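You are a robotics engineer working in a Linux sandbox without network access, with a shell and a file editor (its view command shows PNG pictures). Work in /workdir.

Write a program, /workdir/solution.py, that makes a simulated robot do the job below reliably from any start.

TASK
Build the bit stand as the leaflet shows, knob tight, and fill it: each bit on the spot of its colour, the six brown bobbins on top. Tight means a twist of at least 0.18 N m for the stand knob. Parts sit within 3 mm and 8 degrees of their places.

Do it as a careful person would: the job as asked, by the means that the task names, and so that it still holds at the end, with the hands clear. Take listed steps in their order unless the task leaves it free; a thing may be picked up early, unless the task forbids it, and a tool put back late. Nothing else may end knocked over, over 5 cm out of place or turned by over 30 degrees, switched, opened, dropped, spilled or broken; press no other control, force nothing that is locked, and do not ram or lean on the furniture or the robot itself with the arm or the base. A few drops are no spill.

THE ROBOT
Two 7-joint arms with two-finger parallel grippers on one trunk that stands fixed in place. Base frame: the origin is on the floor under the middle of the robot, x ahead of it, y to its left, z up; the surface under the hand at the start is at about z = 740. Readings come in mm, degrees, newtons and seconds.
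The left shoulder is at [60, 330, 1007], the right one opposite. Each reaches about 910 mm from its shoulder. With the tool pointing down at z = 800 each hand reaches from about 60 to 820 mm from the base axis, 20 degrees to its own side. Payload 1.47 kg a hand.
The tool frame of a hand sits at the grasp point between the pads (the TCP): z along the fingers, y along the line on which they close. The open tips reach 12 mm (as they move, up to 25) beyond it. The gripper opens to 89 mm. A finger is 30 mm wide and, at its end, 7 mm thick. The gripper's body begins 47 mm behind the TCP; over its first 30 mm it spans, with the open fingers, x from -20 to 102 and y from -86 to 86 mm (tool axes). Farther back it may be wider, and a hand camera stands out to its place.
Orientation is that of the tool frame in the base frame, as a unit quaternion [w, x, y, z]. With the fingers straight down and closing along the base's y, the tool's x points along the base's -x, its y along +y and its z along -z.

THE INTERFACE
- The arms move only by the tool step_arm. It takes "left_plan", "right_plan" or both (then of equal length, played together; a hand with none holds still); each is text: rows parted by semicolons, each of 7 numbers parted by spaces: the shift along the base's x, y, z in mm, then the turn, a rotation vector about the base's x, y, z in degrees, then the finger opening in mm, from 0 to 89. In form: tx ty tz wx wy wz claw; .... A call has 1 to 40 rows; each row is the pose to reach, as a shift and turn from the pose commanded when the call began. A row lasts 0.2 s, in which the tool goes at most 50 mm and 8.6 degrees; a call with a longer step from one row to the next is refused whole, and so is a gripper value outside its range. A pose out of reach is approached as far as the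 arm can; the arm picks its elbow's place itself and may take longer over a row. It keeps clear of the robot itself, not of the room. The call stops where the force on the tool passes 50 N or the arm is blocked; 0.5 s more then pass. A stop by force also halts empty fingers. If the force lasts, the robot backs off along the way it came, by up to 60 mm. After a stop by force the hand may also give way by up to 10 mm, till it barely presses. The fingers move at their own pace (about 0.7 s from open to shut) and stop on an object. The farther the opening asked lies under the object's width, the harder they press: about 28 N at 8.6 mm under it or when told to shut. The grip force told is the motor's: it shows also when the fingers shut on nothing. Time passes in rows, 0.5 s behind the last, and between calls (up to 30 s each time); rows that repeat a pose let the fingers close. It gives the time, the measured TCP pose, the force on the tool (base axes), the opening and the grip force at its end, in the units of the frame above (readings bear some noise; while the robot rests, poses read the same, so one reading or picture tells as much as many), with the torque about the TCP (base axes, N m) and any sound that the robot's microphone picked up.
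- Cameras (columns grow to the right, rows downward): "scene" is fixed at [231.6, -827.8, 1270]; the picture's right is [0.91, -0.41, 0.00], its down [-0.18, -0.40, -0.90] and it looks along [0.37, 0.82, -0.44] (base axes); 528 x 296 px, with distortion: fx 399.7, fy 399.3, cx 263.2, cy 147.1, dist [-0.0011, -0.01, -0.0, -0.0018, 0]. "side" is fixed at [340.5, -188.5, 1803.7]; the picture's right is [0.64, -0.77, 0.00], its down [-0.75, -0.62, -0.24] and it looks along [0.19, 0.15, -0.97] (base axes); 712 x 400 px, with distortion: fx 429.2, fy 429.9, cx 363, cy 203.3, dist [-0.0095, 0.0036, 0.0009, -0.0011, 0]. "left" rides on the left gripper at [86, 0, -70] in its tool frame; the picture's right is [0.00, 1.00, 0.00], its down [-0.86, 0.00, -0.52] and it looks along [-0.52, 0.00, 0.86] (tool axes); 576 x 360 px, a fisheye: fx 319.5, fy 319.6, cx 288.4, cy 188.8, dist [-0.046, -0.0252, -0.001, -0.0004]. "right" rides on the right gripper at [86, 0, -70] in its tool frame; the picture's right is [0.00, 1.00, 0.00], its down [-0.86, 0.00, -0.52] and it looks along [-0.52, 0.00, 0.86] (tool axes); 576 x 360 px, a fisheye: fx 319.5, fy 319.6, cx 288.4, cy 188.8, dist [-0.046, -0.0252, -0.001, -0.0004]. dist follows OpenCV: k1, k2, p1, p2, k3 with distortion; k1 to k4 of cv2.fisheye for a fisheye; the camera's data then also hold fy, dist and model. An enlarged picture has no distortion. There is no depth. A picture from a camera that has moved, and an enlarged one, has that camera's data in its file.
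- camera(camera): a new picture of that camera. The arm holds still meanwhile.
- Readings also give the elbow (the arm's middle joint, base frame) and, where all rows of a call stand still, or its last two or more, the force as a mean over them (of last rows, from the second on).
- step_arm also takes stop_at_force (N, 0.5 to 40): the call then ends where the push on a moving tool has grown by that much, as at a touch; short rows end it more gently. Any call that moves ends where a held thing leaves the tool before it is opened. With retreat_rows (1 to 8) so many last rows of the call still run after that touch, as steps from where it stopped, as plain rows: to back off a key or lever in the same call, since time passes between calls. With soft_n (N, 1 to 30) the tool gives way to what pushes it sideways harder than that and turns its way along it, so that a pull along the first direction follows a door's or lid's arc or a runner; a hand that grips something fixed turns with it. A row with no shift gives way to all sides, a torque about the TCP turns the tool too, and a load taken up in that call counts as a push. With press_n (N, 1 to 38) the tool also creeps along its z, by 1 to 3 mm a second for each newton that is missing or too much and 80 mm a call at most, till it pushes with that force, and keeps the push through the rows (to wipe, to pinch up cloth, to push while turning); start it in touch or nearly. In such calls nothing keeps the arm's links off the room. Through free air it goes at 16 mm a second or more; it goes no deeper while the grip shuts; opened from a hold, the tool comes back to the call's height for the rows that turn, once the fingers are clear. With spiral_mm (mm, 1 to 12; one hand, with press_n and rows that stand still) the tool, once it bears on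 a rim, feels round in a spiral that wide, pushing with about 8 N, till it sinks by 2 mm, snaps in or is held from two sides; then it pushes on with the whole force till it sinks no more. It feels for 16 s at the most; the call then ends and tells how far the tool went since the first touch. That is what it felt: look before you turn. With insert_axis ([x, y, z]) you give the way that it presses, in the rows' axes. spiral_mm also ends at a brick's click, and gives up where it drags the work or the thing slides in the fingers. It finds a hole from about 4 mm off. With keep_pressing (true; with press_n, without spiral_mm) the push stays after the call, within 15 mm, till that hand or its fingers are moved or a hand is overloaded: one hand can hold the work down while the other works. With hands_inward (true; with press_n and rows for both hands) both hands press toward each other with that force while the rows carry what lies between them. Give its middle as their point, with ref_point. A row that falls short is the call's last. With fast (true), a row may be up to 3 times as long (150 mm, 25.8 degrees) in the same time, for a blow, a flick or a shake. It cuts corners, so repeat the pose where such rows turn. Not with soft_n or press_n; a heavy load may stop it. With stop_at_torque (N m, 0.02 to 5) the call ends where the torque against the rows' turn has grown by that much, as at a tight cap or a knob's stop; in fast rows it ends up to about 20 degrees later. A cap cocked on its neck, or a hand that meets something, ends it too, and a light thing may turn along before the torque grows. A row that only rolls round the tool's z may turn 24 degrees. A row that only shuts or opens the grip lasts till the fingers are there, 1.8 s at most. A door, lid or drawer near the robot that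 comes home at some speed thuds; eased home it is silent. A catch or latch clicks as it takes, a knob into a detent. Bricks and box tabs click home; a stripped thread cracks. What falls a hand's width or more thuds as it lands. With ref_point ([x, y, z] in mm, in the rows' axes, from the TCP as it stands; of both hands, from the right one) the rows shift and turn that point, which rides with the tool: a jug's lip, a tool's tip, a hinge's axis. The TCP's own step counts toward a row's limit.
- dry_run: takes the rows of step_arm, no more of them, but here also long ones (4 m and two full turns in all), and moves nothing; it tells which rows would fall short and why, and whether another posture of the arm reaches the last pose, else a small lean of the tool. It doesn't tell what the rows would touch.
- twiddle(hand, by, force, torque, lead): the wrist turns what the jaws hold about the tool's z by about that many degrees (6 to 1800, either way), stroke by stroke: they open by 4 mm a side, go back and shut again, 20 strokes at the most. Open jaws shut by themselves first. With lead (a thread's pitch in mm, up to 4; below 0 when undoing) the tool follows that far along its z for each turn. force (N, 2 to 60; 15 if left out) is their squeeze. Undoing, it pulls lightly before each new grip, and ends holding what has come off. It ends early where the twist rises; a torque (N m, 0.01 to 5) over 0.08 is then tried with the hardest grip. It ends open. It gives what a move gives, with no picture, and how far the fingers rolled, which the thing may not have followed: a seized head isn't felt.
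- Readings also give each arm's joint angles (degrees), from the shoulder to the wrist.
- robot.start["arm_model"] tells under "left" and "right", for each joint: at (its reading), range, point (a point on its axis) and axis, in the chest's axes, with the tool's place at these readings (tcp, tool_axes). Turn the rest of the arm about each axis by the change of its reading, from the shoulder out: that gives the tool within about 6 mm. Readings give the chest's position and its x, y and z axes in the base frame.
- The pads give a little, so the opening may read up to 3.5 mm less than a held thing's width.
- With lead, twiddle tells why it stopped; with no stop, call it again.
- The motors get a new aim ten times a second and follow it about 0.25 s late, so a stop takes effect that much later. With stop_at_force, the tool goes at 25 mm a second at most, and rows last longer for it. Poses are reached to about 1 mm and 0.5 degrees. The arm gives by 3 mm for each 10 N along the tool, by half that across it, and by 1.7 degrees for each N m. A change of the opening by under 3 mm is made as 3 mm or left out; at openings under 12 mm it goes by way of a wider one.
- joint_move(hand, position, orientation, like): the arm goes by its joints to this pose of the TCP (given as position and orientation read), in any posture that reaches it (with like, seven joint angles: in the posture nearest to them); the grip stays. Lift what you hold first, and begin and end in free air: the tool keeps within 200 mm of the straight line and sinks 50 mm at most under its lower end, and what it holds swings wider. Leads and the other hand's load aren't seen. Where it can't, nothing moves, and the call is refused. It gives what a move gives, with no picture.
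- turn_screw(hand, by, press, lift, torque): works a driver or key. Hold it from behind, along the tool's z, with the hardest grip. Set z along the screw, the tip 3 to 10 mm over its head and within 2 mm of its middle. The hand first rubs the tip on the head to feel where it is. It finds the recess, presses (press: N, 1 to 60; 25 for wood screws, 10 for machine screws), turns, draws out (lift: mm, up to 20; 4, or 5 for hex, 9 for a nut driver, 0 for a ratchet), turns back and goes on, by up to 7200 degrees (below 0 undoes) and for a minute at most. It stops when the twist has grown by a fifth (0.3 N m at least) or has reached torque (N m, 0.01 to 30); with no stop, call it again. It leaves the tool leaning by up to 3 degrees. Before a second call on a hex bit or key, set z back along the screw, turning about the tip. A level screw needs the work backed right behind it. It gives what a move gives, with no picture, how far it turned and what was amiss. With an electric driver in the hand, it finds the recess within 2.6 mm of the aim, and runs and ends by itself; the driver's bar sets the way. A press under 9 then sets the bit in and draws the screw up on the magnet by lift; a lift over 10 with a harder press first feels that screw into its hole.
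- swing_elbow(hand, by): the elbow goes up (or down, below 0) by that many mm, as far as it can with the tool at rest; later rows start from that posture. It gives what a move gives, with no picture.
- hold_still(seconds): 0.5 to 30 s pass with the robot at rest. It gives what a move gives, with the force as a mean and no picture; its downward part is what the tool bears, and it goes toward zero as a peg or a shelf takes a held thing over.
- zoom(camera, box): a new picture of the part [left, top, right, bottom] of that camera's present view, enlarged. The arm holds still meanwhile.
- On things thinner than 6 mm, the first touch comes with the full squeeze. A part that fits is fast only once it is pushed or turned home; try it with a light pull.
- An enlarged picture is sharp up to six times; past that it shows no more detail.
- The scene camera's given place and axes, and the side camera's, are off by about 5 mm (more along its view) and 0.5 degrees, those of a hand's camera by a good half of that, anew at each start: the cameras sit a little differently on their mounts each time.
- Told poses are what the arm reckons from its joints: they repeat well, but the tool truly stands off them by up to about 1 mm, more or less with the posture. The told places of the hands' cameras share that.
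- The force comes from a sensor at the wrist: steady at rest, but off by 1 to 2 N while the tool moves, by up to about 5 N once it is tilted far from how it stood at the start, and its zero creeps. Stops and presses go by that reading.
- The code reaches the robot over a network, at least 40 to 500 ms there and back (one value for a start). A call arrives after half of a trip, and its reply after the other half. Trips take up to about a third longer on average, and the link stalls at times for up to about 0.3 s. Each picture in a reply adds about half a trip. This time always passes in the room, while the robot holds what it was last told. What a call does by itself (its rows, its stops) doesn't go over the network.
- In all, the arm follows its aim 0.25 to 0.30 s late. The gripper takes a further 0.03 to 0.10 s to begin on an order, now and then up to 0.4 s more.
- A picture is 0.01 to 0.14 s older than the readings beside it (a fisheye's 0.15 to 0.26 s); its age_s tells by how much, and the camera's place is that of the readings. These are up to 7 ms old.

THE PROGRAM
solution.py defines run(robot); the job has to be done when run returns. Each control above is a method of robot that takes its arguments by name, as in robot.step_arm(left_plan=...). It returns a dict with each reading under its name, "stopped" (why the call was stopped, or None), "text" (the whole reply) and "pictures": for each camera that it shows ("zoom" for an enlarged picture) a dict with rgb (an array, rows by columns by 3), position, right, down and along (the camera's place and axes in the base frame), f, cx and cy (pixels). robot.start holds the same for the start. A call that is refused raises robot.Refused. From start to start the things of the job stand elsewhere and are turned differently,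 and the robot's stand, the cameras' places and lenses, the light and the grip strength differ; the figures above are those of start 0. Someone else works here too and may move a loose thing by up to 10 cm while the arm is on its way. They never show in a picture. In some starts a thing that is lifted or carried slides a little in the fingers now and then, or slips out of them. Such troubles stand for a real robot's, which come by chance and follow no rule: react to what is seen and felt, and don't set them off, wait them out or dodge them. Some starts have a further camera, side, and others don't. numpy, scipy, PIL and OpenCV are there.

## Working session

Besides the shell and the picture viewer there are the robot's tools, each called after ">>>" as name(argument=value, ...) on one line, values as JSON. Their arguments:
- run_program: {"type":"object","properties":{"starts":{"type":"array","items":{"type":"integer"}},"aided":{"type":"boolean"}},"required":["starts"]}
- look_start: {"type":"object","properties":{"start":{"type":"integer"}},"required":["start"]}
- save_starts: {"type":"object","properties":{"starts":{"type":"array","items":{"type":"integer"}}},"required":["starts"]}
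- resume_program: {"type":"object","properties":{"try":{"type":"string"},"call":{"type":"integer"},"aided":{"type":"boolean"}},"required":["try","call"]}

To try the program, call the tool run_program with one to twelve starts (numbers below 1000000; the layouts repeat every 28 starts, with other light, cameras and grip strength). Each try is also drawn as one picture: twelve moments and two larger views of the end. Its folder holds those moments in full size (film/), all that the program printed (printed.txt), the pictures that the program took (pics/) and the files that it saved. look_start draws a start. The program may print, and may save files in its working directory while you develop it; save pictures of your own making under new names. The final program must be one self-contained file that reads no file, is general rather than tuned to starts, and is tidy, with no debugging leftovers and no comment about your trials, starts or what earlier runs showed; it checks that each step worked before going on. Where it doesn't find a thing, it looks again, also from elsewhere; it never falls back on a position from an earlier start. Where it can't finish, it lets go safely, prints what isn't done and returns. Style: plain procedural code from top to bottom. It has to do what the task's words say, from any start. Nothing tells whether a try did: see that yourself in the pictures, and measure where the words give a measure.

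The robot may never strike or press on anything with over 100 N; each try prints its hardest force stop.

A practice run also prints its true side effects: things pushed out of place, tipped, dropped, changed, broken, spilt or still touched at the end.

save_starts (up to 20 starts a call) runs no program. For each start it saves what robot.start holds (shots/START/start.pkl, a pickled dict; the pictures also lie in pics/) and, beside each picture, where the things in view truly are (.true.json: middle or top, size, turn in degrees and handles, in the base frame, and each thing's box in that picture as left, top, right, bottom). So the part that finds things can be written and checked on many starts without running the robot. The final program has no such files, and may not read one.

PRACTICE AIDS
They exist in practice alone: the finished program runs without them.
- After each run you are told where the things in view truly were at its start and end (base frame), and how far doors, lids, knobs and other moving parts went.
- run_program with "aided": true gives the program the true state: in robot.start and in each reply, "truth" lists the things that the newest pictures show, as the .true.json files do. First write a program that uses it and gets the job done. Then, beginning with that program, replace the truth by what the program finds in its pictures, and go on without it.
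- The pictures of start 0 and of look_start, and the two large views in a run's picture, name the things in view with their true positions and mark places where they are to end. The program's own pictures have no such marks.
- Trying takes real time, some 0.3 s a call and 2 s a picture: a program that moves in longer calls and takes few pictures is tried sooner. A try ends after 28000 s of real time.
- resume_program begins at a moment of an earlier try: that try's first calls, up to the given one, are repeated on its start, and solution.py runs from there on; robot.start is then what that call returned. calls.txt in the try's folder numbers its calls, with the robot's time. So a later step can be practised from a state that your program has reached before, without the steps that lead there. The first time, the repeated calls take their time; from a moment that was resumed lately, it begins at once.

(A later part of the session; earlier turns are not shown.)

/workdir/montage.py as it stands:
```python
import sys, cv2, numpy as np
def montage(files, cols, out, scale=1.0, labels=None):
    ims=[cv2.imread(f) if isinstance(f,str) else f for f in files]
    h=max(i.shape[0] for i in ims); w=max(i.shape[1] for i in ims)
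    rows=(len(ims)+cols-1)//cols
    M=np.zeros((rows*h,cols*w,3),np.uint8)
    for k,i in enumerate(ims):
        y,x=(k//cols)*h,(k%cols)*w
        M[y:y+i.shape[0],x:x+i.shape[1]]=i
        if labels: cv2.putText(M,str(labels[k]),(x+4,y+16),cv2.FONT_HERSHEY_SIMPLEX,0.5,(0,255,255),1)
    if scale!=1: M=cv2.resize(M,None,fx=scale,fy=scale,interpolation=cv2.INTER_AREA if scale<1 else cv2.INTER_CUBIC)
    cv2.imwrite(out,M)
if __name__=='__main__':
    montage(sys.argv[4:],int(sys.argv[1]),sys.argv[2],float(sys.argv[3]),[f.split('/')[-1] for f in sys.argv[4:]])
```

```bash
cd /workdir; cat src/g_plan.py
```

```text
# ---------------------------------------------------------------- what the hand must keep clear of

FINGER_BOXES = np.array([  # from and to along the tool's x, y (outward from the pad) and z
    [-16, 16, 0, 7, -15.5, 25], [-8, 8, 7, 14, -15.5, 17], [-15, 15, 2, 18, -47, -15], [-8, 8, 2, 31, -47, -18], [-9, 9, 2, 52, -60, -34]])
BODY_BOXES = np.array([
    [-26, 26, 0, 54, -80, -45], [-41, 41, 0, 58, -290, -78], [-56, -30, 0, 16, -120, -77], [73, 118, 0, 18, -106, -58], [38, 93, 0, 18, -125, -85]])
FINGER_GAP = 2.5  # on each side of a part while the hand is open
STAND_OFF = 130.0  # from which the hand comes in to hold the base


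def skin(profile, centre=(0, 0), spacing=4.0):
    """Points all over the flank of a turned body."""
    heights, radii = np.transpose(profile)
    levels = np.linspace(heights[0], heights[-1], int(np.ptp(heights) / spacing) + 2)
    return np.vstack([ring(r, z, centre, int(2 * np.pi * r / spacing) + 2) for z, r in zip(levels, np.interp(levels, heights, radii))])


def posts_skin(feet):
    return np.vstack([skin([(foot[2] + 6, 4.9), (foot[2] + SOCKET_HEIGHT, 4.9)], foot, 6.5) for foot in feet])


def slab_rim(size, spacing):
    points = grid(*(np.linspace(-side / 2, side / 2, int(side / spacing)) for side in size), [0]).reshape(-1, 3)
    return points[(np.abs(points[:, :2]) >= np.array(size) / 2).any(1)]


SKINS = {kind: [skin(profile) for profile in profiles] for kind, profiles in PROFILES.items()}
SKINS["tier"][0] = np.vstack([ring(45, -46, count=50), ring(45, -35, count=70), posts_skin(TIER_SOCKETS - 46 * UP)])
BASE_SKIN = np.vstack([ring(BASE_RADIUS, -1, count=140), posts_skin(BASE_SOCKETS), skin([(0, 4), (ROD_HEIGHT, 4)])])
LEAFLET_SKIN = grid(np.r_[0:40:8, 40:298:16], np.linspace(-210, 210, 43), [3]).reshape(-1, 3)


def obstacles(without=None):
    """Points on everything near the table. Beyond the mat's ends there may be clutter, except right around the part left out."""
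    clutter = placed(world.mat, grid(np.arange(-260, 200, 18), np.r_[-560:-400:18, 416:580:18], [20, 42]).reshape(-1, 3))
    points = [clutter if without is None else clutter[length(flat(clutter - without.p)) > 60]]
    points += [placed(world.base, BASE_SKIN), placed(world.mat, slab_rim(MAT_SIZE, 8))]
    points += [placed(rack, np.vstack([slab_rim(rack.size, 5), posts_skin(rack.posts)])) for rack in world.racks]
    points += [snag + ring(20, 0) for snag in world.snags]
    points += [placed(part, np.vstack(SKINS[part.kind])) for part in fitted() + loose_parts() if part is not without]
    if world.leaflet:
        points.append(placed(world.leaflet, LEAFLET_SKIN))
    return np.vstack(points)


def hand_boxes(width):
    """The hand as boxes on one side of its middle, with the fingers anywhere from open to shut on this width."""
    fingers = FINGER_BOXES + np.array([0, 0, width / 2, width / 2 + FINGER_GAP, 0, 0])
    return np.vstack([fingers, BODY_BOXES]).reshape(-1, 3, 2)


def ground_gap(p, R, width):
    """For rows of tool poses, how far the hand stays above the ground."""
    boxes = hand_boxes(width)
    tips = [(side * (12 + 4 * np.sin(a)), y, 21 + 4 * np.cos(a)) for side in (-1, 1) for y in boxes[0, 1] for a in (0, 0.52, 1.05, 1.57)]
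    points = np.vstack([tips] + [grid(*box).reshape(-1, 3) for box in boxes[1:]])
    points = np.vstack([points, points * [1, -1, 1]])
    points = p[:, None] + points @ R.transpose(0, 2, 1)
    gaps = points[..., 2] - world.base.p[2]
    low = gaps < 5
    gaps[low] = points[low, 2] - ground(points[low])
    return gaps.min(1)


def air_merit(p, R, width, points):
    """For rows of tool poses, 0 to 3 by how far the hand stays from these points as it comes down; minus infinity if it grazes one."""
    gaps = np.full(len(p), 6.0)
    for box in hand_boxes(width):
        corners = p[:, None] + grid(box[0], [-box[1, 1], box[1, 1]], box[2]).reshape(-1, 3) @ R.transpose(0, 2, 1)
        near = points[(points > corners.min((0, 1)) - 6).all(1) & (points < corners.max((0, 1)) + [6, 6, 40]).all(1)]
        rows = np.flatnonzero(gaps > 0)
        local = ((near - p[rows, None]) @ R[rows]).astype(np.float32)
        for lift in (0, 11, 22, 35):
            x, y, z = np.moveaxis(local - lift * R[rows, None, 2].astype(np.float32), 2, 0)
            squares = sum(np.maximum(np.abs(v - np.float32(ends.mean())) - np.float32(np.ptp(ends) / 2), 0) ** 2
                          for v, ends in zip((x, np.abs(y), z), box))
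            gaps[rows] = np.minimum(gaps[rows], np.sqrt(squares.min(1, initial=36)))
    return np.where(gaps > 0.6, 3 * np.sqrt(gaps / 6), -np.inf)


def reach_merit(hand, p, R):
    """For rows of tool poses, 0 to 2 by how freely the arm gets there from cruising height; minus infinity where it cannot."""
    if len(p) == 0:
        return np.zeros(0)
    joints, spare = postures(hand, np.vstack([p, above(hand, p, R)]), np.vstack([R, R]))
    spare = spare.reshape(2, -1).min(0)
    smooth = np.abs(joints[:len(p)] - joints[len(p):]).max(1) < 75
    bent = np.minimum(np.abs(joints[:len(p), 5]), 15) / 15  # a straight wrist makes small moves unsteady
    return np.where((spare > 8) & smooth, np.minimum(spare, 25) / 25 + bent, -np.inf)


def pose_merit(hand, p, R, width, points, fall):
    """For rows of tool poses, how well the open hand fits there, if need be this much higher; minus infinity where it does not."""
    lift = np.maximum(1 - ground_gap(p, R, width), 0)
    p = p + np.outer(lift, UP)
    merit = np.where((R[:, 2, 2] < -0.35) & (lift <= fall), 0, -np.inf)
    rows = np.flatnonzero(merit == 0)
    merit[rows] = reach_merit(hand, p[rows], R[rows])
    for rows in np.array_split(np.flatnonzero(merit >= 0), np.sum(merit >= 0) // 60 + 1):
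        if len(rows):
            merit[rows] += air_merit(p[rows], R[rows], width, points)
    return merit - lift / 3, p


# ---------------------------------------------------------------- choosing grips and places
# A grip is the pose of a part in the tool's frame. At a lean of 0 the tool points down the part's axis;
# at a lean above 0 the part's lower end points to the camera's side.

FITTING_LEANS = {"spacer": (25, 30, 35), "tier": (0, 10, 20), "knob": (0,)} | {colour: (20, 25, 30, 35) for colour in HEADS}
CARRYING_LEANS = np.arange(-165, 181, 15)
PAD_SPOTS = grid([-13, -11, -9, -6, 0, 6, 9, 11, 13], [0], [22, 21, 20, 18.5, 17, 14]).reshape(-1, 3)
FITTING_SPOTS = {"spacer": PAD_SPOTS[PAD_SPOTS[:, 0] < -5],  # the rod must pass behind the hand
                 "knob": PAD_SPOTS[PAD_SPOTS[:, 0] == 0]}  # the wrist must turn about its axis
ROLLS = np.r_[0:360:15, -7.5, 7.5, -22.5, 22.5, 172.5, 187.5, 157.5, 202.5]


def grip_of(kind, lean, spot=(-11, 0, 18.5), station=0.0):
    """The grip in which the pads' spot bears on the part this far above its waist."""
    R = turn([0, 180 + lean, 0])
    return Record(kind=kind, p=spot - station * R[:, 2], R=R, lean=lean, station=station, width=2 * SHANK if station else girth(kind))


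def tool_poses(p, R, grip):
    """The tool poses that hold the gripped part at rows of poses."""
    R = R @ grip.R.T
    return p - R @ grip.p, R


def grasps(hand, part, leans, stations=(0.0,), spots=PAD_SPOTS):
    """The ways to pick the part up, as (merit, grip, tool position, tool rotation); the best one for each lean and station."""
    ends = (1, -1) if part.kind == "spacer" else (1,)
    rolls = np.vstack([frame(end * part.R[:, 2], [1e-3, 2e-4, -1]) @ spin(ROLLS) for end in ends])
    others, found = obstacles(without=part), []
    for station in stations:
        own = SKINS[part.kind][1 if station else 0] if station or part.kind == "tier" else np.empty((0, 3))
        points = np.vstack([others, placed(part, own)])
        grips, R = zip(*[(grip, roll @ grip.R.T) for grip in (grip_of(part.kind, lean, 17 * UP, station) for lean in leans) for roll in rolls])
        R, touch = np.array(R), part.p + station * part.R[:, 2]
        reach = np.where((R[:, 2, 2] < -0.4) & (np.abs(R[:, 2, 1]) < 0.55), 0, -np.inf)
        reach[reach == 0] = reach_merit(hand, touch - R[reach == 0] @ (17 * UP), R[reach == 0])
        for lean in leans:
            rows = [i for i, grip in enumerate(grips) if grip.lean == lean and reach[i] >= 0]
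            i, k = grid(rows, range(len(spots))).reshape(-1, 2).astype(int).T
            p = touch - np.einsum("nij,nj->ni", R[i], spots[k])
            overlap = np.minimum(np.array([15, 23.5]) - np.abs(spots[k][:, ::2]), 9)
            merit = reach[i] - np.sum(6 / overlap, 1) - 2 * np.abs(R[i, 2, 1]) - 1.5 * (station != 0) + world.chance.normal(0, world.doubt, len(i))
            rows = np.flatnonzero(ground_gap(p, R[i], grips[0].width) > 0.6)
            if len(rows):
                merit = merit[rows] + air_merit(p[rows], R[i[rows]], grips[0].width, points)
                best = rows[merit.argmax()]
                if merit.max() > -np.inf:
                    found.append((merit.max(), grip_of(part.kind, lean, spots[k[best]], station), p[best], R[i[best]]))
    return found


def best_fitting(hand, job, grip, without=None):
    """The best way to hold the gripped part in its place on the stand, as (merit, tool position, tool rotation)."""
    seat = seat_of(job)
    angles = np.arange(0, 360, 5)
    p, R = tool_poses(seat.p, seat.R @ spin(angles), grip)
    points = obstacles(without)
    merit, p = pose_merit(hand, p, R, grip.width, points, 10)
    if job.kind == "tier":
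        merit += 2 * (angles % 60 == 0)
    if job.kind in HEADS:
        mouth = mouth_of(seat)
        high = points[points[:, 2] > mouth[2] + 5] - mouth
        sight = unit(p + R @ CAMERA_AT - mouth)
        misses = np.sqrt(np.maximum(length(high) ** 2 - np.maximum(sight @ high.T, 0) ** 2, 0)).min(1, initial=8)
        merit += 3 * (misses / 8 - 1) + 3 * np.minimum(np.abs(R[:, 1, 1]) - 0.7, 0)  # also to be seen from the side
    return merit.max(), p[merit.argmax()], R[merit.argmax()]


def free_spots(part):
    """Some roomy spots on and before the mat, the best first, with their merits; those near the part count for more."""
    points = obstacles(without=part)
    spots = placed(world.mat, grid(np.arange(-235, 126, 30), np.arange(-270, 271, 30), [0]).reshape(-1, 3))
    room = np.array([length(flat(points - spot)).min() for spot in spots]) - (part.kind == "tier") * 30
    free = (room > 42) & (ground(spots) < world.mat.p[2] + 1)
    spots, merit = spots[free], np.minimum(room[free], 60) / 30 - length(flat(spots[free] - part.p)) / 300
    chosen = []
    for i in np.argsort(-merit):
        if len(chosen) < 8 and all(length(spots[i] - spots[k]) > 70 for k in chosen):
            chosen.append(i)
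    if not chosen:
        raise Setback("there is no free place to put a part down")
    return spots[chosen], merit[chosen]


def resting_places(part, hands):
    """Free places and poses in which the part is easy to pick up anew with one of these hands, as rows of (merit, p, R)."""
    points, (spots, merit) = obstacles(without=part), free_spots(part)
    angles = np.arange(0, 360, 20)
    attitudes = [(frame(heading(angles), UP), 30, 0)] * (part.kind != "tier")
    attitudes += [(spin(angles), FITTING_LEANS[part.kind][0], 3)] * (part.kind in SEATS)
    places = []
    for R, lean, bonus in attitudes:
        i, k = grid(range(len(spots)), range(len(R))).reshape(-1, 2).astype(int).T
        p = at_height(spots[i], (ground(spots[i]) + depth_below(part.kind, R[k, :, 2]))[:, None])
        grip = grip_of(part.kind, lean)
        ease = np.max([pose_merit(hand, *tool_poses(p, R[k] @ spin(180), grip), grip.width, points, 2)[0] for hand in hands], 0)
        if bonus:
            ease = np.repeat(ease.reshape(-1, len(R)).max(1), len(R))
        total = merit[i] + ease + bonus
        places += [(total[n], p[n], R[k[n]] @ spin(roll)) for n in np.argsort(-total)[:40] if total[n] > -np.inf for roll in (0, 180)]
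    if not places:
        raise Setback("there is no free place to put a part down")
    return tuple(map(np.array, zip(*places)))


def best_resting(hand, places, grip, without=None):
    """The best way to put the gripped part down, as (merit, tool position, tool rotation)."""
    grip = changed(grip, R=frame(grip.R[:, 2], np.cross([0, 1, 0], grip.R[:, 2])))
    p, R = tool_poses(places[1], places[2], grip)
    merit, p = pose_merit(hand, p, R, grip.width, obstacles(without), 15)
    merit += places[0]
    return merit.max(), p[merit.argmax()], R[merit.argmax()]


def best_of(choices):
    """Of choices that begin with their merit, the rest of the best feasible one, or None."""
    best = max(choices, key=lambda choice: choice[0], default=[-np.inf])
    return best[1:] if best[0] > -np.inf else None


def plan_fitting(part, job):
    """The hands that can fit the part, and the best grasp that serves for that as it lies, if any."""
    hands, choices = set(), []
    for hand in HANDS:
        merits = {lean: best_fitting(hand, job, grip_of(part.kind, lean, (-9 * (lean > 0), 0, 17)), part)[0] for lean in FITTING_LEANS[part.kind]}
        leans = [lean for lean, merit in merits.items() if merit > -np.inf]
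        if leans:
            hands.add((max(merits.values()), hand))
            choices += [(merit + best_fitting(hand, job, grip, part)[0], hand, grip, p, R)
                        for merit, grip, p, R in grasps(hand, part, leans, spots=FITTING_SPOTS.get(part.kind, PAD_SPOTS))]
    if not hands:
        raise Setback(f"no hand can reach the place of the {job.name}")
    return [hand for merit, hand in hands if merit > max(hands)[0] - 1.5], best_of(choices)


def plan_shifting(part, places):
    """The best grasp with which the part can be put down in one of these places, if any; by a bit's shank if its head is hemmed in."""
    rated = []
    for stations in ([0], [-12, -19, -27])[:1 + (part.kind in HEADS)]:
        choices = [(merit, hand, *rest) for hand in HANDS for merit, *rest in grasps(hand, part, CARRYING_LEANS, stations)]
        choices.sort(key=lambda choice: -choice[0])
        for merit, hand, grip, p, R in choices[:20]:
            ease = best_resting(hand, places, grip, part)[0]
            if ease > -np.inf:
                rated.append((merit + ease, hand, grip, p, R))
            if len(rated) >= 8 and part.kind in HEADS:
                break
        if rated and choices[0][0] > -1:
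            break
    return best_of(rated)


def shut_hand_at(points, R):
    """For rows of tool rotations, the tool positions that put the lowest place of the shut fingers on these points."""
    tips = np.vstack([points for points, _ in finger_shape(0)]) @ R.transpose(0, 2, 1)
    lowest = tips[..., 2:] < tips[..., 2:].min(1, keepdims=True) + 0.5
    return points - np.sum(tips * lowest, 1) / lowest.sum(1)


def plan_steadying(hand):
    """The tool pose from which the shut fingers can press on the rim of the base, clear of the other hand as it turns the knob."""
    angle, lean, roll = grid(np.arange(18, 360, 36), [45, 53, 60], [0, 90, 180, 270]).reshape(-1, 3).T
    outward = heading(angle) @ world.base.R.T
    R = frame(-outward * np.tan(np.radians(lean))[:, None] - UP, UP) @ spin(roll)
    p = shut_hand_at(world.base.p + (BASE_RADIUS - 8) * outward + 6 * UP, R)
    swept = pose(other(hand))[0] + skin([(-35, 45), (15, 50), (20, 85), (40, 85), (45, 130), (130, 130), (300, 90)], spacing=12)
    merit = pose_merit(hand, p, R, 0, np.vstack([obstacles(), swept]), 0)[0] + reach_merit(hand, p - STAND_OFF * R[:, :, 2], R)
    merit += 5 * outward @ unit([-0.3, side_of(hand), 0])
    if merit.max() == -np.inf:
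        raise Setback("the base cannot be held")
    return p[merit.argmax()], R[merit.argmax()]


def ways_out(part, others):
    """The best few pushes that take a part's head past these points to a less crowded place, as (merit, direction, distance)."""
    floor = part.p[2] - depth_below(part.kind, part.R[:, 2])
    near = others[(others[:, 2] > floor + 3) & (others[:, 2] < floor + 40)]
    steps, found = np.arange(0, 440, 6), []
    for way in heading(azimuth(world.mat.R[:, 0]) + np.arange(0, 360, 15)):
        path = part.p + np.outer(steps, way)
        gaps = length(near[:, :2] - path[:, None, :2]) - girth(part.kind) / 2
        passable = np.cumprod((gaps.min(1) > min(gaps[0].min(), 1) - 3.5) & (ground(path) <= max(floor + 3, ground(part.p))))
        crowding = 0.01 + np.sum(np.maximum(1 - gaps / 20, 0) ** 2, 1)
        relief = passable * (1 - crowding / crowding[0])
        merit = np.where(relief > 0.35, 8 * relief - steps / 50, -np.inf)
        if merit.max() > -np.inf:
            found.append((merit.max() + world.chance.normal(0, world.doubt), way, min(steps[merit.argmax()], 90)))
    return sorted(found, key=lambda push: -push[0])[:8]


def plan_shove(part):
    """A stroke of the shut fingers that frees a hemmed-in part, as (hand, start, rotation, stroke)."""
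    others, own, head = obstacles(without=part), placed(part, np.vstack(SKINS[part.kind])), placed(part, SKINS[part.kind][-1])
    low, high = head[:, 2].min() + 2.5, head[:, 2].max() - 2.5
    lean, sideways, roll, aside = grid([-15, 0, 20], [-40, -25, 0, 25, 40], [0, 90, 180, 270], [-5, 0, 5]).reshape(-1, 4).T
    choices = []
    for gain, way, distance in ways_out(part, others):
        axes = np.array([way, np.cross(UP, way)])
        R = frame(np.tan(np.radians([lean, sideways])).T @ axes - UP, way) @ spin(roll)
        behind = part.p + np.c_[((head - part.p) @ way).min() - 4 - np.where(roll % 180, 12, 18), aside] @ axes
        p, stroke = shut_hand_at(at_height(behind, low), R), (distance + 8) * way
        for hand in HANDS:
            merit, raised = pose_merit(hand, p, R, 0, np.vstack([others, own]), high - low)
            for share in np.linspace(0, 1, 2 + distance // 30)[1:]:
                rows = np.flatnonzero(merit > -np.inf)
                if len(rows):
                    merit[rows] = np.minimum(merit[rows], pose_merit(hand, raised[rows] + share * stroke, R[rows], 0, others, 0.5)[0])
            merit -= 3 * (raised - p)[:, 2] / (high - low) + np.abs(aside) / 5 + (roll % 180 == 0)
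            choices.append((merit.max() + gain, hand, raised[merit.argmax()], R[merit.argmax()], stroke))
    return best_of(choices)
```

```bash
cd /workdir; cat src/h_act.py
```

```text
# ---------------------------------------------------------------- picking up and putting down

HOVER = 32.0  # height above a grasp from which the part is measured once more
KNOB_TORQUE = 0.26  # N m
AIMS = (-0.6, -0.6, -2.2, 1.0, -1.4, 0.2)  # beyond a socket's middle, along the line of sight, for one push after another


def aligned(R, axis, wanted):
    """The rotation R, turned by the least amount that brings the axis onto the wanted one."""
    return Rotation.align_vectors([wanted], [axis])[0].as_matrix() @ R


def angle_between(one, another):
    return np.degrees(np.arccos(np.clip(one @ another, -1, 1)))


def look_at(hand, part):
    middle = part.p - 16 * part.R[:, 2] * (part.kind not in ("spacer", "knob"))
    return look(hand, middle, 130 if part.kind == "tier" else 72)


def ready(hand, width):
    rise(hand)
    set_claw(hand, width)


def hover_over(part, hand, grip, p, R):
    """Brings the open hand over a grasp and measures the part from there."""
    ready(hand, grip.width + 2 * FINGER_GAP)
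    travel(hand, p + HOVER * UP, R)
    if (R @ grip.R)[:, 2] @ part.R[:, 2] < 0:
        part = changed(part, R=part.R @ turn([180, 0, 0]))
    view, seen = look_at(hand, part), part
    for leeway in (2.5, 1):
        tilts = freedom(turns=(leeway, leeway, leeway * (part.kind == "tier")), axes=seen.R)
        seen = refit([view], seen, np.vstack([freedom((leeway, leeway, 0)), tilts]))
    if seen.score < 0.4 or length(seen.p - part.p) > 10:
        raise Setback(f"the {part.kind} part is not where it was")
    return seen


def take_hold(part, hand, grip):
    """From just above the part: lowers the hand around it and grips it."""
    R = pose(hand)[1]
    R = aligned(R, R @ grip.R[:, 2], part.R[:, 2])
    p = part.p - R @ grip.p
    glide(hand, p + HOVER * UP, R)
    feel_down(hand, pose(hand)[0][2] - p[2])
    held = within(*pose(hand), part)
    if not on_pads(held.p + grip.station * held.R[:, 2]) or pose(hand)[0][2] > p[2] + 5:
        raise Surprise(f"the hand met something beside the {part.kind} part")
    held.p[1] = -grip.station * held.R[1, 2]
    set_claw(hand, 0)
    rig.grip = changed(grip, hand=hand, p=held.p, R=held.R)


def on_pads(point):
    return abs(point[0]) < 15.5 and point[2] < 24


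def pick(part, hand, grip):
    take_hold(part, hand, grip)
    nudge(hand, 50 * UP)
    check_grip()


def held_part(view=None):
    return out_of(*((view.tcp, view.tool) if view else pose(rig.grip.hand)), rig.grip)


def lower_end(part):
    return part.p - WAIST[part.kind] * part.R[:, 2]


def mouth_of(seat):
    return lower_end(seat) + (SOCKET_HEIGHT - SOCKET_FLOOR) * UP


def held_tip():
    return lower_end(held_part())


def still_held():
    return opening(rig.grip.hand) > rig.grip.width - 7


def side_view():
    """The parked hand's view of the held part, lined up by the holding fingers, and the finger that stands before the part."""
    hand = rig.grip.hand
    p, R = pose(hand)
    view = look(open_wide(other(hand)), p + 20 * R[:, 2], 120, wait=0)
    facing = R[:, 1] @ unit(view.eye - p)
    far, near = [points for points, _ in finger_shape(opening(hand))[2:]][::1 if facing > 0 else -1]
    seen, _, score = fit([view], [(far, 1), (near, 2)], p, R, freedom((3, 3, 0), axes=frame(p - view.eye)))
    if abs(facing) > 0.4 and score > 0.35:
        return changed(view, eye=view.eye + p - seen), near @ R.T + p
    return None, None


def check_grip(view=None, side=None, finger=None):
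    """Makes sure that the part is still in the fingers, and measures how it sits there.
    The hand's own view tells little along its line of sight; for that there is the side view."""
    grip = rig.grip
    if not still_held():
        raise Setback(f"the {grip.kind} part is not in the fingers")
    view = view or look_at(grip.hand, held_part())
    part, shape = held_part(view), None
    if not grip.station and grip.kind in HEADS:
        limit = np.array([99, opening(grip.hand) / 2, 99])  # the pads sink into the head
        shape = [((np.clip(placed(grip, points), -limit, limit) - grip.p) @ grip.R, rank) for points, rank in SHAPES[grip.kind]]
    tilts = freedom(turns=(3, 1, 3), axes=view.tool)
    seen = refit([view], part, np.vstack([freedom((1.2, 1.2, 0), axes=frame(part.p - view.eye)), tilts]), shape=shape)
    slid = refit([view], part, across_sight(view, part, 3.5, 9, 3), shape=shape)
    if slid.score > seen.score + 0.12:
        seen = slid
    if seen.score < 0.3:
        raise Setback(f"the {grip.kind} part is not to be seen in the fingers")
    if side:
        turned = refit([side], seen, freedom((1.5, 0, 1.5), (0, 6, 0), view.tool), [finger])
        both = refit([view, side], turned, freedom((1, 0.5, 1), (1, 1, 1), view.tool), [finger], shape)
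        if turned.score > 0.35 and both.score > seen.score - 0.1:
            seen = both
    held = within(view.tcp, view.tool, seen)
    rig.grip = changed(grip, p=held.p, R=held.R)


def release():
    """Opens the fingers a little; gives the part as it was let go."""
    part = held_part()
    rig.grip, world.last_seen = None, part.p
    set_claw(part.hand, part.width + 2 * FINGER_GAP)
    return part


def put_down(hands):
    """Lays the held part on a free place, so that one of these hands can pick it up for fitting."""
    hand = rig.grip.hand
    for _ in range(3):
        merit, p, R = best_resting(hand, resting_places(held_part(), hands), rig.grip)
        if merit == -np.inf:
            break
        try:
            travel(hand, p + 15 * UP, R)
            if feel_down(hand, 17, force=2) > 7:
                part = release()
                world.parts.insert(0, Record(kind=part.kind, p=part.p, R=part.R, trust=0.9))
                return rise(hand)
        except Surprise:
            find_stand()
        world.snags.append(p + R @ rig.grip.p)
    raise Setback(f"the {rig.grip.kind} part cannot be put down as it is held")


def shove(part, hand, p, R, stroke):
    ready(hand, 0)
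    travel(hand, p, R)
    play(hand, rows_to(hand, p + stroke, stride=4), stop_at_force=4)
    world.last_seen = part.p = part.p + flat(pose(hand)[0] - p) - 6 * unit(stroke)
    nudge(hand, -3 * unit(stroke))
    rise(hand)


def let_go():
    """After a setback: sets down what a hand may still hold, and takes the hands up."""
    rig.busy = None
    if rig.grip and still_held():
        hand = rig.grip.hand
        try:
            put_down(HANDS)
        except Setback as setback:
            print("setting it down as it is:", setback)
    if rig.grip and still_held():
        try:
            travel(hand, at_height(free_spots(held_part())[0][0], world.table + 130), pose(hand)[1])
        except Setback as setback:
            print("setting it down right here:", setback)
        feel_down(hand, pose(hand)[0][2] - world.table - 15, force=2)
        release()
    if rig.grip:
        world.last_seen, rig.grip = pose(rig.grip.hand)[0], None
    for hand in sorted(HANDS, key=lambda hand: -pose(hand)[0][2]):
        rise(hand)


# ---------------------------------------------------------------- fitting parts to the stand

def upright_at(point, R, tolerance=0.0):
    """The tool pose, near the rotation R, that holds the part upright with its lower end at this point."""
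    axis = R @ rig.grip.R[:, 2]
    if angle_between(axis, UP) > tolerance:
        R = aligned(R, axis, UP)
    return point - R @ lower_end(rig.grip), R


def steer(point, **options):
    """Takes the held part's lower end to a point nearby."""
    hand = rig.grip.hand
    p, R = upright_at(point, pose(hand)[1], 1.5)
    if length(turn_between(pose(hand)[1], R)) > 10:
        raise Surprise(f"the {rig.grip.kind} part has turned in the fingers")
    glide(hand, p, R, **options)


def screens_in(view, but=None):
    parts = [part for part in fitted() if part.kind != but] + ([held_part(view)] if rig.grip else [])
    return [body for part in parts for body in bodies(part)] + [placed(world.base, ROD_SHAPE[0][0])]


def sight_stand(views, on_tier, base):
    """The base's pose from these views of its sockets or of the tier's, near the given pose."""
    mount, shape = base, BASE_SHAPE
    if on_tier:
        mount, shape = out_of(base.p, base.R, job_of("tier")), SHAPES["tier"]
    p, R, score = fit(views, shape, mount.p, mount.R, freedom((2, 2, 0.8), (0, 0, 1.2)), screens_in(views[-1], "tier" if on_tier else None))
    if score < 0.35:
        raise Surprise("the stand is not where it was")
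    base = out_of(p, R, within(mount.p, mount.R, base))
    base.R = spin(azimuth(base.R[:, 0]))
    world.base = changed(base, p=at_height(base.p, world.base.p[2]))
    return base


def sight_socket(job):
    """From high over the socket: brings the held bit's tip just over its mouth; gives that mouth and the way in which it is seen."""
    hand, on_tier = rig.grip.hand, job.kind == "brown"
    first = look(hand, mouth_of(seat_of(job)) + 25 * UP, 150)
    check_grip(first, *side_view())
    base = sight_stand([first], on_tier, world.base)
    steer(placed(base, mouth_of(job)) + 6 * UP, stop_at_force=4)
    view = look(hand, placed(base, mouth_of(job)) + 18 * UP, 80)
    check_grip(view)
    mouth = placed(sight_stand([first, view], on_tier, base), mouth_of(job))
    ways = freedom((0.7, 0.7, 0), axes=frame(mouth - view.eye))
    mouth, _, score = fit([view], socket_shape(-SOCKET_HEIGHT * UP), mouth, np.eye(3), ways, bodies(held_part(view)), (1, 0.3))
    if score < 0.3:
        raise Surprise("the socket is not where it was")
    return mouth, unit(flat(mouth - view.eye))


def push_in(mouth):
    """Lowers the bit slowly and yieldingly, so that the socket's funnel can guide it; tells whether it went in."""
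    sunk = (mouth - held_tip())[2]
    for _ in range(4):
        depth, stride = (9, 0.4) if sunk < 5 else (19, 1.2)
        gain = feel_down(rig.grip.hand, depth - sunk, force=9, stride=stride, soft_n=1.5)
        sunk = (mouth - held_tip())[2]
        if not 0.8 < sunk < SOCKET_HEIGHT - 0.5 or gain < 0.3:
            break
    return sunk > 5


def insert_bit(job, R):
    """Steers the held bit's tip over its socket by sight and pushes it home; gives its seat as it was sighted."""
    hand = rig.grip.hand
    travel(hand, *upright_at(mouth_of(seat_of(job)) + 42 * UP, R))
    for offset in AIMS:
        mouth, onward = sight_socket(job)
        if length(flat(mouth - held_tip())) < 2.5:
            for _ in range(2):
                if length(flat(mouth + offset * onward - held_tip())) > 0.6:
                    steer(mouth + offset * onward + 4 * UP)
            if push_in(mouth):
                return changed(job, p=mouth - mouth_of(job) + job.p, R=np.eye(3))
        nudge(hand, (mouth + 42 * UP - held_tip())[2] * UP)
    raise Setback(f"the {job.name} does not go into its socket")


def find_rod(job, R):
    """Sights the top of the rod from two sides, past the held part; gives where it is."""
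    hand, top = rig.grip.hand, world.base.p + ROD_HEIGHT * UP
    p, R = upright_at(top + 22 * UP, R)
    stations = p - unit(flat(R[:, 0])) * (55 if job.kind == "tier" else 10) + np.outer([-50, -25, 0, 25, 50], R[:, 1])
    stations = stations[postures(hand, stations, np.array([R] * 5))[1] > 5][:4]
    if len(stations) < 2:
        raise Setback("the rod cannot be sighted from here")
    travel(hand, stations[0], R)
    views = [look(hand, top - 25 * UP, 90)]
    glide(hand, stations[-1], R)
    views.append(look(hand, top - 25 * UP, 90))
    parts = [changed(part, p=part.p - world.base.p) for part in fitted() if part.kind in SEATS]
    shape = ROD_SHAPE + [(body, 4) for part in parts for body in bodies(part)[:2]]
    foot, _, score = fit(views, shape, world.base.p, np.eye(3), freedom((2.5, 2.5, 1)), bodies(held_part(views[-1])))
    if score < 0.35:
        raise Surprise("the stand is not where it was")
    world.base.p = at_height(foot, world.base.p[2])
    return foot + ROD_HEIGHT * UP


def set_on_rod(job, R):
    """Brings the held part's hole down over the top of the rod; gives where that top is."""
    top = find_rod(job, R)
    steer(top + 15 * UP)
    check_grip()
    steer(top + 6 * UP)
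    if length(flat(top - held_tip())) > 0.5:
        steer(top + 5 * UP)
    feel_down(rig.grip.hand, 20)
    return top


def slide_down_rod(job, R):
    hand, top = rig.grip.hand, set_on_rod(job, R)
    if (top - held_tip())[2] < 5:
        play(hand, np.zeros((2, 6)), press_n=8, spiral_mm=5, insert_axis=[0, 0, -1])
    if (top - held_tip())[2] < 5:
        raise Surprise(f"the {job.name} does not go onto the rod")
    seat = changed(job, p=top - ROD_HEIGHT * UP + job.p, R=held_part().R)
    feel_down(hand, (held_part().p - seat.p)[2] + 2, force=6, soft_n=4)
    return seat


def run_down(hand, seat):
    """Turns the knob till it stands its torque without giving any more; tells whether it came to that."""
    rig.grip = None
    for _ in range(7):
        reply = command("twiddle", hand=hand, by=1800, force=15, torque=KNOB_TORQUE, lead=THREAD_PITCH)
        rig.claw[hand], seat.p = opening(hand), at_height(pose(hand)[0], seat.p[2])
        if "torque" not in (reply["stopped"] or ""):
            knob = opening(hand) > girth("knob") and seen_in_seat([look_at(hand, seat)], seat)
            if not knob:
                raise Surprise("the knob is not on the rod")
            nudge(hand, np.clip((knob.p - pose(hand)[0])[2] + 13, -5, 0) * UP)
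        elif abs(reply["fingers rolled"]) < 10:
            return True
    return False


def tighten(job, seat):
    """Screws the gripped knob tight while the other hand holds the base."""
    hand, helper = rig.grip.hand, other(rig.grip.hand)
    p, R = plan_steadying(helper)
    rig.busy = hand
    ready(helper, 0)
    travel(helper, p - STAND_OFF * R[:, 2], R)
    try:
        glide(helper, p, stop_at_force=4)
        feel_down(helper, 10)
        play(helper, np.zeros((4, 6)), press_n=14, insert_axis=[0, 0, -1], keep_pressing=True)
        world.stand_known = False
        job.tight = run_down(hand, seat)
    finally:
        nudge(helper, 6 * UP)
        glide(helper, p - STAND_OFF * R[:, 2])
        park(helper)
        rig.busy = None


def screw_on_knob(job, R):
    seat = changed(job, p=set_on_rod(job, R) - ROD_HEIGHT * UP + job.p, R=np.eye(3))
    if abs(rig.grip.p[0]) > 1.5:
        knob = release()
        take_hold(knob, knob.hand, grip_of("knob", 0, 17 * UP))
    tighten(job, seat)
    return seat


def seen_in_seat(views, seat, highest=10):
    """The part as the views show it at its seat or up to this much above, or None if it is not there."""
    ways = np.vstack([freedom((0.6, 0.6, 2.5)), freedom(turns=(1.5, 1.5, 5 * (seat.kind == "tier")))])
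    screens = [solid([(-1, 4.9), (SOCKET_HEIGHT, 4.9)]) + lower_end(seat)] * (seat.kind in HEADS)
    screens += [body for part in fitted() if part.step > max(seat.step, 1) for body in bodies(part)]
    fits = [refit(views, changed(seat, p=seat.p + lift * UP), ways, screens) for lift in np.arange(0, highest + 1, 5)]
    seen = max(fits, key=lambda part: part.score)
    borne_out = seen.score > 0.53 or (seen.score > 0.44 and (seat.kind == "tier" or mean_credit(views, seen) > 0.38))
    return seen if borne_out and length(flat(seen.p - seat.p)) < 3.5 else None


def inspect(job):
    """Looks from above whether the job's part is at or above its seat."""
    seat = seat_of(job)
    highest = ROD_HEIGHT - SEATS[job.kind] if job.kind in SEATS else SOCKET_HEIGHT
    return seen_in_seat(stereo(seat.p, 170), seat, highest)


def accept(job, seen, seat):
    """Counts the job as done if its part was seen right down in its seat."""
    job.done = bool(seen) and -4 < (seen.p - seat.p)[2] < 2 and (job.kind != "knob" or job.tight)
    if job.done:
        world.last_seen = None
        if job.kind == "tier":
            turn_tier(seen.R)
    return job.done


def leave_in_seat(job, seat, hand):
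    """Lets go of the part and looks whether it sits in its place."""
    if rig.grip:
        release()
    nudge(hand, 25 * UP)
    seen = seen_in_seat([look_at(hand, seat)], seat)
    rise(hand)
    if not accept(job, seen, seat):
        raise Surprise(f"the {job.name} is not right in its place")


def press_home(job, part, hand, grip):
    """Grips a part that stands high in its place, or a knob that is not tight, and finishes the work."""
    seat = changed(job, p=at_height(part.p, seat_of(job).p[2]), R=part.R)
    take_hold(part, hand, grip)
    try:
        if job.kind == "knob":
            tighten(job, seat)
        else:
            feel_down(hand, (part.p - seat.p)[2] + 7, force=min(9 + 3 * job.setbacks, 20), soft_n=3)
    finally:
        if rig.grip:
            release()
    leave_in_seat(job, seat, hand)


def fit_part(job):
    """Puts the held part in its place on the stand."""
    hand = rig.grip.hand
    way = {"spacer": slide_down_rod, "tier": slide_down_rod, "knob": screw_on_knob}.get(job.kind, insert_bit)
    for attempts_left in (2, 1, 0):
        merit, _, R = best_fitting(hand, job, rig.grip)
        if merit == -np.inf:
            raise Setback(f"the {job.name} cannot be fitted as it is held")
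        job.tried = True
        try:
            seat = way(job, R)
        except Surprise as surprise:
            if not (attempts_left and rig.grip):
                raise
            print(f"{job.name}: {surprise}")
            find_stand()
        else:
            return leave_in_seat(job, seat, hand)
```

```bash
cd /workdir; cat src/i_job.py; cat off.py; cat tmp/ed.py; cat t34.py
```

```text
# ---------------------------------------------------------------- the job

def list_jobs():
    """The leaflet's parts with their steps, each with its pose in the base's own frame."""
    jobs = [Record(kind=colour, name=colour + " bit", step=i // 5, p=BASE_SOCKETS[SPOTS.index(colour)] + SOCKET_FLOOR * UP)
            for i, colour in enumerate(LOWER_BITS)]
    jobs += [Record(kind=kind, name=kind, step=2 + i, p=height * UP) for i, (kind, height) in enumerate(SEATS.items())]
    jobs += [Record(kind="brown", name="brown bobbin", step=5, p=foot + (SEATS["tier"] + SOCKET_FLOOR) * UP) for foot in TIER_SOCKETS]
    return [changed(job, p=job.p + WAIST[job.kind] * UP, R=np.eye(3), tried=False, tight=False, done=False, rounds=0, setbacks=0)
            for job in jobs]


def make_room(part):
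    """Frees a hemmed-in part: lays a loose neighbour aside, or else shoves the part itself."""
    own = placed(part, np.vstack(SKINS[part.kind]))[::5]
    gaps = [(length(placed(near, np.vstack(SKINS[near.kind]))[::5, None] - own).min(), near) for near in loose_parts() if near is not part]
    stroke = plan_shove(part)
    for gap, near in sorted(gaps, key=lambda entry: entry[0]):
        grasp = gap < (15 if stroke else 60) and plan_shifting(near, resting_places(near, HANDS))
        if grasp:
            seen = hover_over(near, *grasp)
            forget(near)
            pick(seen, *grasp[:2])
            put_down(HANDS)
            world.last_seen = None
            return
    if not stroke:
        raise Setback(f"the {part.kind} part is hemmed in")
    shove(part, *stroke)


def work_on(job):
    """One round of a job: its part is fitted, or driven home, or laid out so that it can be gripped for fitting."""
    part = inspect(job) if job.tried else None
    if accept(job, part, seat_of(job)):
        return
    job.tried = bool(part)
    part = part or locate(job.kind)
    for _ in range(3):
        hands, fitting = plan_fitting(part, job)
        if job.tried and not fitting:
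            raise Setback(f"the {job.name} cannot be gripped in its place")
        grasp = fitting or plan_shifting(part, resting_places(part, hands))
        if not grasp:
            return make_room(part)
        world.last_seen = part.p
        world.misses.append((part.kind, part.p))
        seen = hover_over(part, *grasp)
        as_planned = length(seen.p - part.p) < 3.5 and abs(seen.R[:, 2] @ part.R[:, 2]) > np.cos(np.radians(8))
        part.p, part.R = seen.p, seen.R
        if as_planned:
            break
    if job.tried:
        return press_home(job, part, *grasp[:2])
    pick(part, *grasp[:2])
    forget(part)
    world.misses.pop()
    if fitting:
        fit_part(job)
    else:
        put_down(hands)


def attempt(action, *arguments, times=3):
    """Repeats an action till it works, each time a little differently; tells whether it did."""
    for _ in range(times):
        try:
            action(*arguments)
            return True
        except Setback as setback:
            print(setback)
            world.doubt = min(world.doubt + 0.5, 1.5)
    return False


def do_step(jobs):
    """Does the jobs of one step; one that keeps failing waits for the others. Tells whether all got done."""
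    last = None
    while True:
        waiting = [job for job in jobs if not job.done and job.rounds < 14]
        if not waiting:
            return all(job.done for job in jobs)
        job = min(waiting, key=lambda job: (job.setbacks // 3, -seat_of(job).p[0] * (job.kind == "brown")))
        if job is not last:
            world.last_seen, last = None, job
        job.rounds += 1
        world.doubt = min(0.3 * job.setbacks, 1.5)
        try:
            if not world.stand_known:
                find_stand()
            work_on(job)
        except Setback as setback:
            print(f"{job.name}: {setback}")
            job.setbacks += 1
            world.stand_known &= not isinstance(setback, Surprise)
            attempt(let_go)


def run(robot):
    connect(robot)
    world.jobs, world.parts, world.misses, world.snags = list_jobs(), [], [], []
    world.doubt, world.chance, world.stand_known = 0.0, np.random.default_rng(0), True
    if attempt(get_bearings, times=5):
        for step in sorted({job.step for job in world.jobs}):
            if not do_step([job for job in world.jobs if job.step == step]):
                break
    for hand in HANDS:
        attempt(park, hand)
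    for job in world.jobs:
        if not job.done:
            print("not done:", job.name)
"offline helpers"
import pickle,numpy as np,cv2,time
import main as M
from main import *
from montage import montage
np.set_printoptions(precision=2,suppress=True,linewidth=200)
def fake(s=0):
    st=pickle.load(open(f'/workdir/shots/{s}/start.pkl','rb')); connect(Record(start=st,Refused=KeyError)); return st
def rgb_of(view,g=0.7): return np.clip((np.clip(np.exp(view.image)-12,0,255)[...,::-1]/255.)**g*255,0,255).astype(np.uint8).copy()
def draw(view,shape,p,R,im=None,col=(0,255,0),screens=()):
    if im is None: im=rgb_of(view)
    X,N=outline(view,shape,p,R,screens)
    for u,v in project(view,X): cv2.circle(im,(int(round(u)),int(round(v))),0,col,-1)
    return im

import glob,json,re
from PIL import Image
def rundir(tag): return sorted(glob.glob(f'/workdir/runs/{tag.split("_")[0].zfill(3)}_start{tag.split("_")[1]}*'))[0]
def restore(tag,n):
    d=rundir(tag); ks=sorted(int(f.split('/')[-1][:-4]) for f in glob.glob(d+'/state/*.pkl')); k=max([k for k in ks if k<=n] or ks[:1])
    w,r=pickle.load(open(f'{d}/state/{k}.pkl','rb')); vars(world).update(w); vars(rig).update(r)
def picture(tag,n,hand,width):
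    zs=[int(l.split()[0]) for l in open(rundir(tag)+'/calls.txt') if l.split()[-1]=='zoom']; fs=sorted(glob.glob(rundir(tag)+'/pics/*_zoom.json'),key=lambda f:int(f.split('/')[-1].split('_')[0]))
    f=fs[zs.index(n-(tag[:2]=='12')*sum(int(k)<n for k in re.findall(r'#(\d+) \w+ REFUSED',open(rundir(tag)+'/log.txt').read())))][:-5]; pic=json.load(open(f+'.json')); pic['rgb']=np.array(Image.open(f+'.png').convert('RGB'))
    rig.readings[hand+'_grip_width']=width; v=view_of(pic,hand); v.n=n; return v
def nums(s): return np.array(s.split(),float)
def sheet(ims,W=320,labels=None,out='/workdir/tmp/m.png'):
    ims=[cv2.resize(im,None,fx=W/max(im.shape[:2]),fy=W/max(im.shape[:2]),interpolation=cv2.INTER_AREA) for im in ims]; montage(ims,min(len(ims),1280//W),out,1,labels)
def sub(f,a,b,n=1):
    s=open(f'/workdir/src/{f}.py').read(); assert s.count(a)>=1,(f,a[:60]); assert n==0 or s.count(a)==n,(f,a[:60],s.count(a)); open(f'/workdir/src/{f}.py','w').write(s.replace(a,b))
def cut(f,name,new):
    "replace a top-level def"
    import re
    s=open(f'/workdir/src/{f}.py').read(); m=re.search(r'^def '+name+r'\(.*?(?=^\S|\Z)',s,re.S|re.M); assert m,name
    body=m[0]; tail=body[len(body.rstrip('\n')):]
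    open(f'/workdir/src/{f}.py','w').write(s[:m.start()]+((new.strip('\n')+tail) if new else '')+s[m.end():])
from off import *
V=pickle.load(open('tmp/pushviews.pkl','rb')); ims=[];lab=[]
for e,r in V:
    v,part=r['second']; onward=unit(flat(lower_end(part)-v.eye)); err=e['sunk']@onward
    if e['sunk'][2]<5 and e['push']<3 or (e['sunk'][2]>5 and (abs(err)>2 or e['sunk'][2]>13.75)):
        v.image=v.image.astype(np.float32); c=project(v,lower_end(part)); im=rgb_of(v,.6); h=int(v.f*9/length(part.p-v.eye)); k=200/(2*h)
        im=cv2.warpAffine(im,np.array([[k,0,100-k*c[0]],[0,k,100-k*c[1]]]),(200,200),flags=cv2.INTER_CUBIC)
        for s in (-1,1): cv2.line(im,(100+s*22,100),(100+s*40,100),(0,255,0),1)
        ims.append(im); lab.append(f"{e['tag'][3:]}:{e['n']} {'IN' if e['sunk'][2]>5 else 'ms'} {err:.1f}")
print(len(ims)); sheet(ims,200,lab)
```

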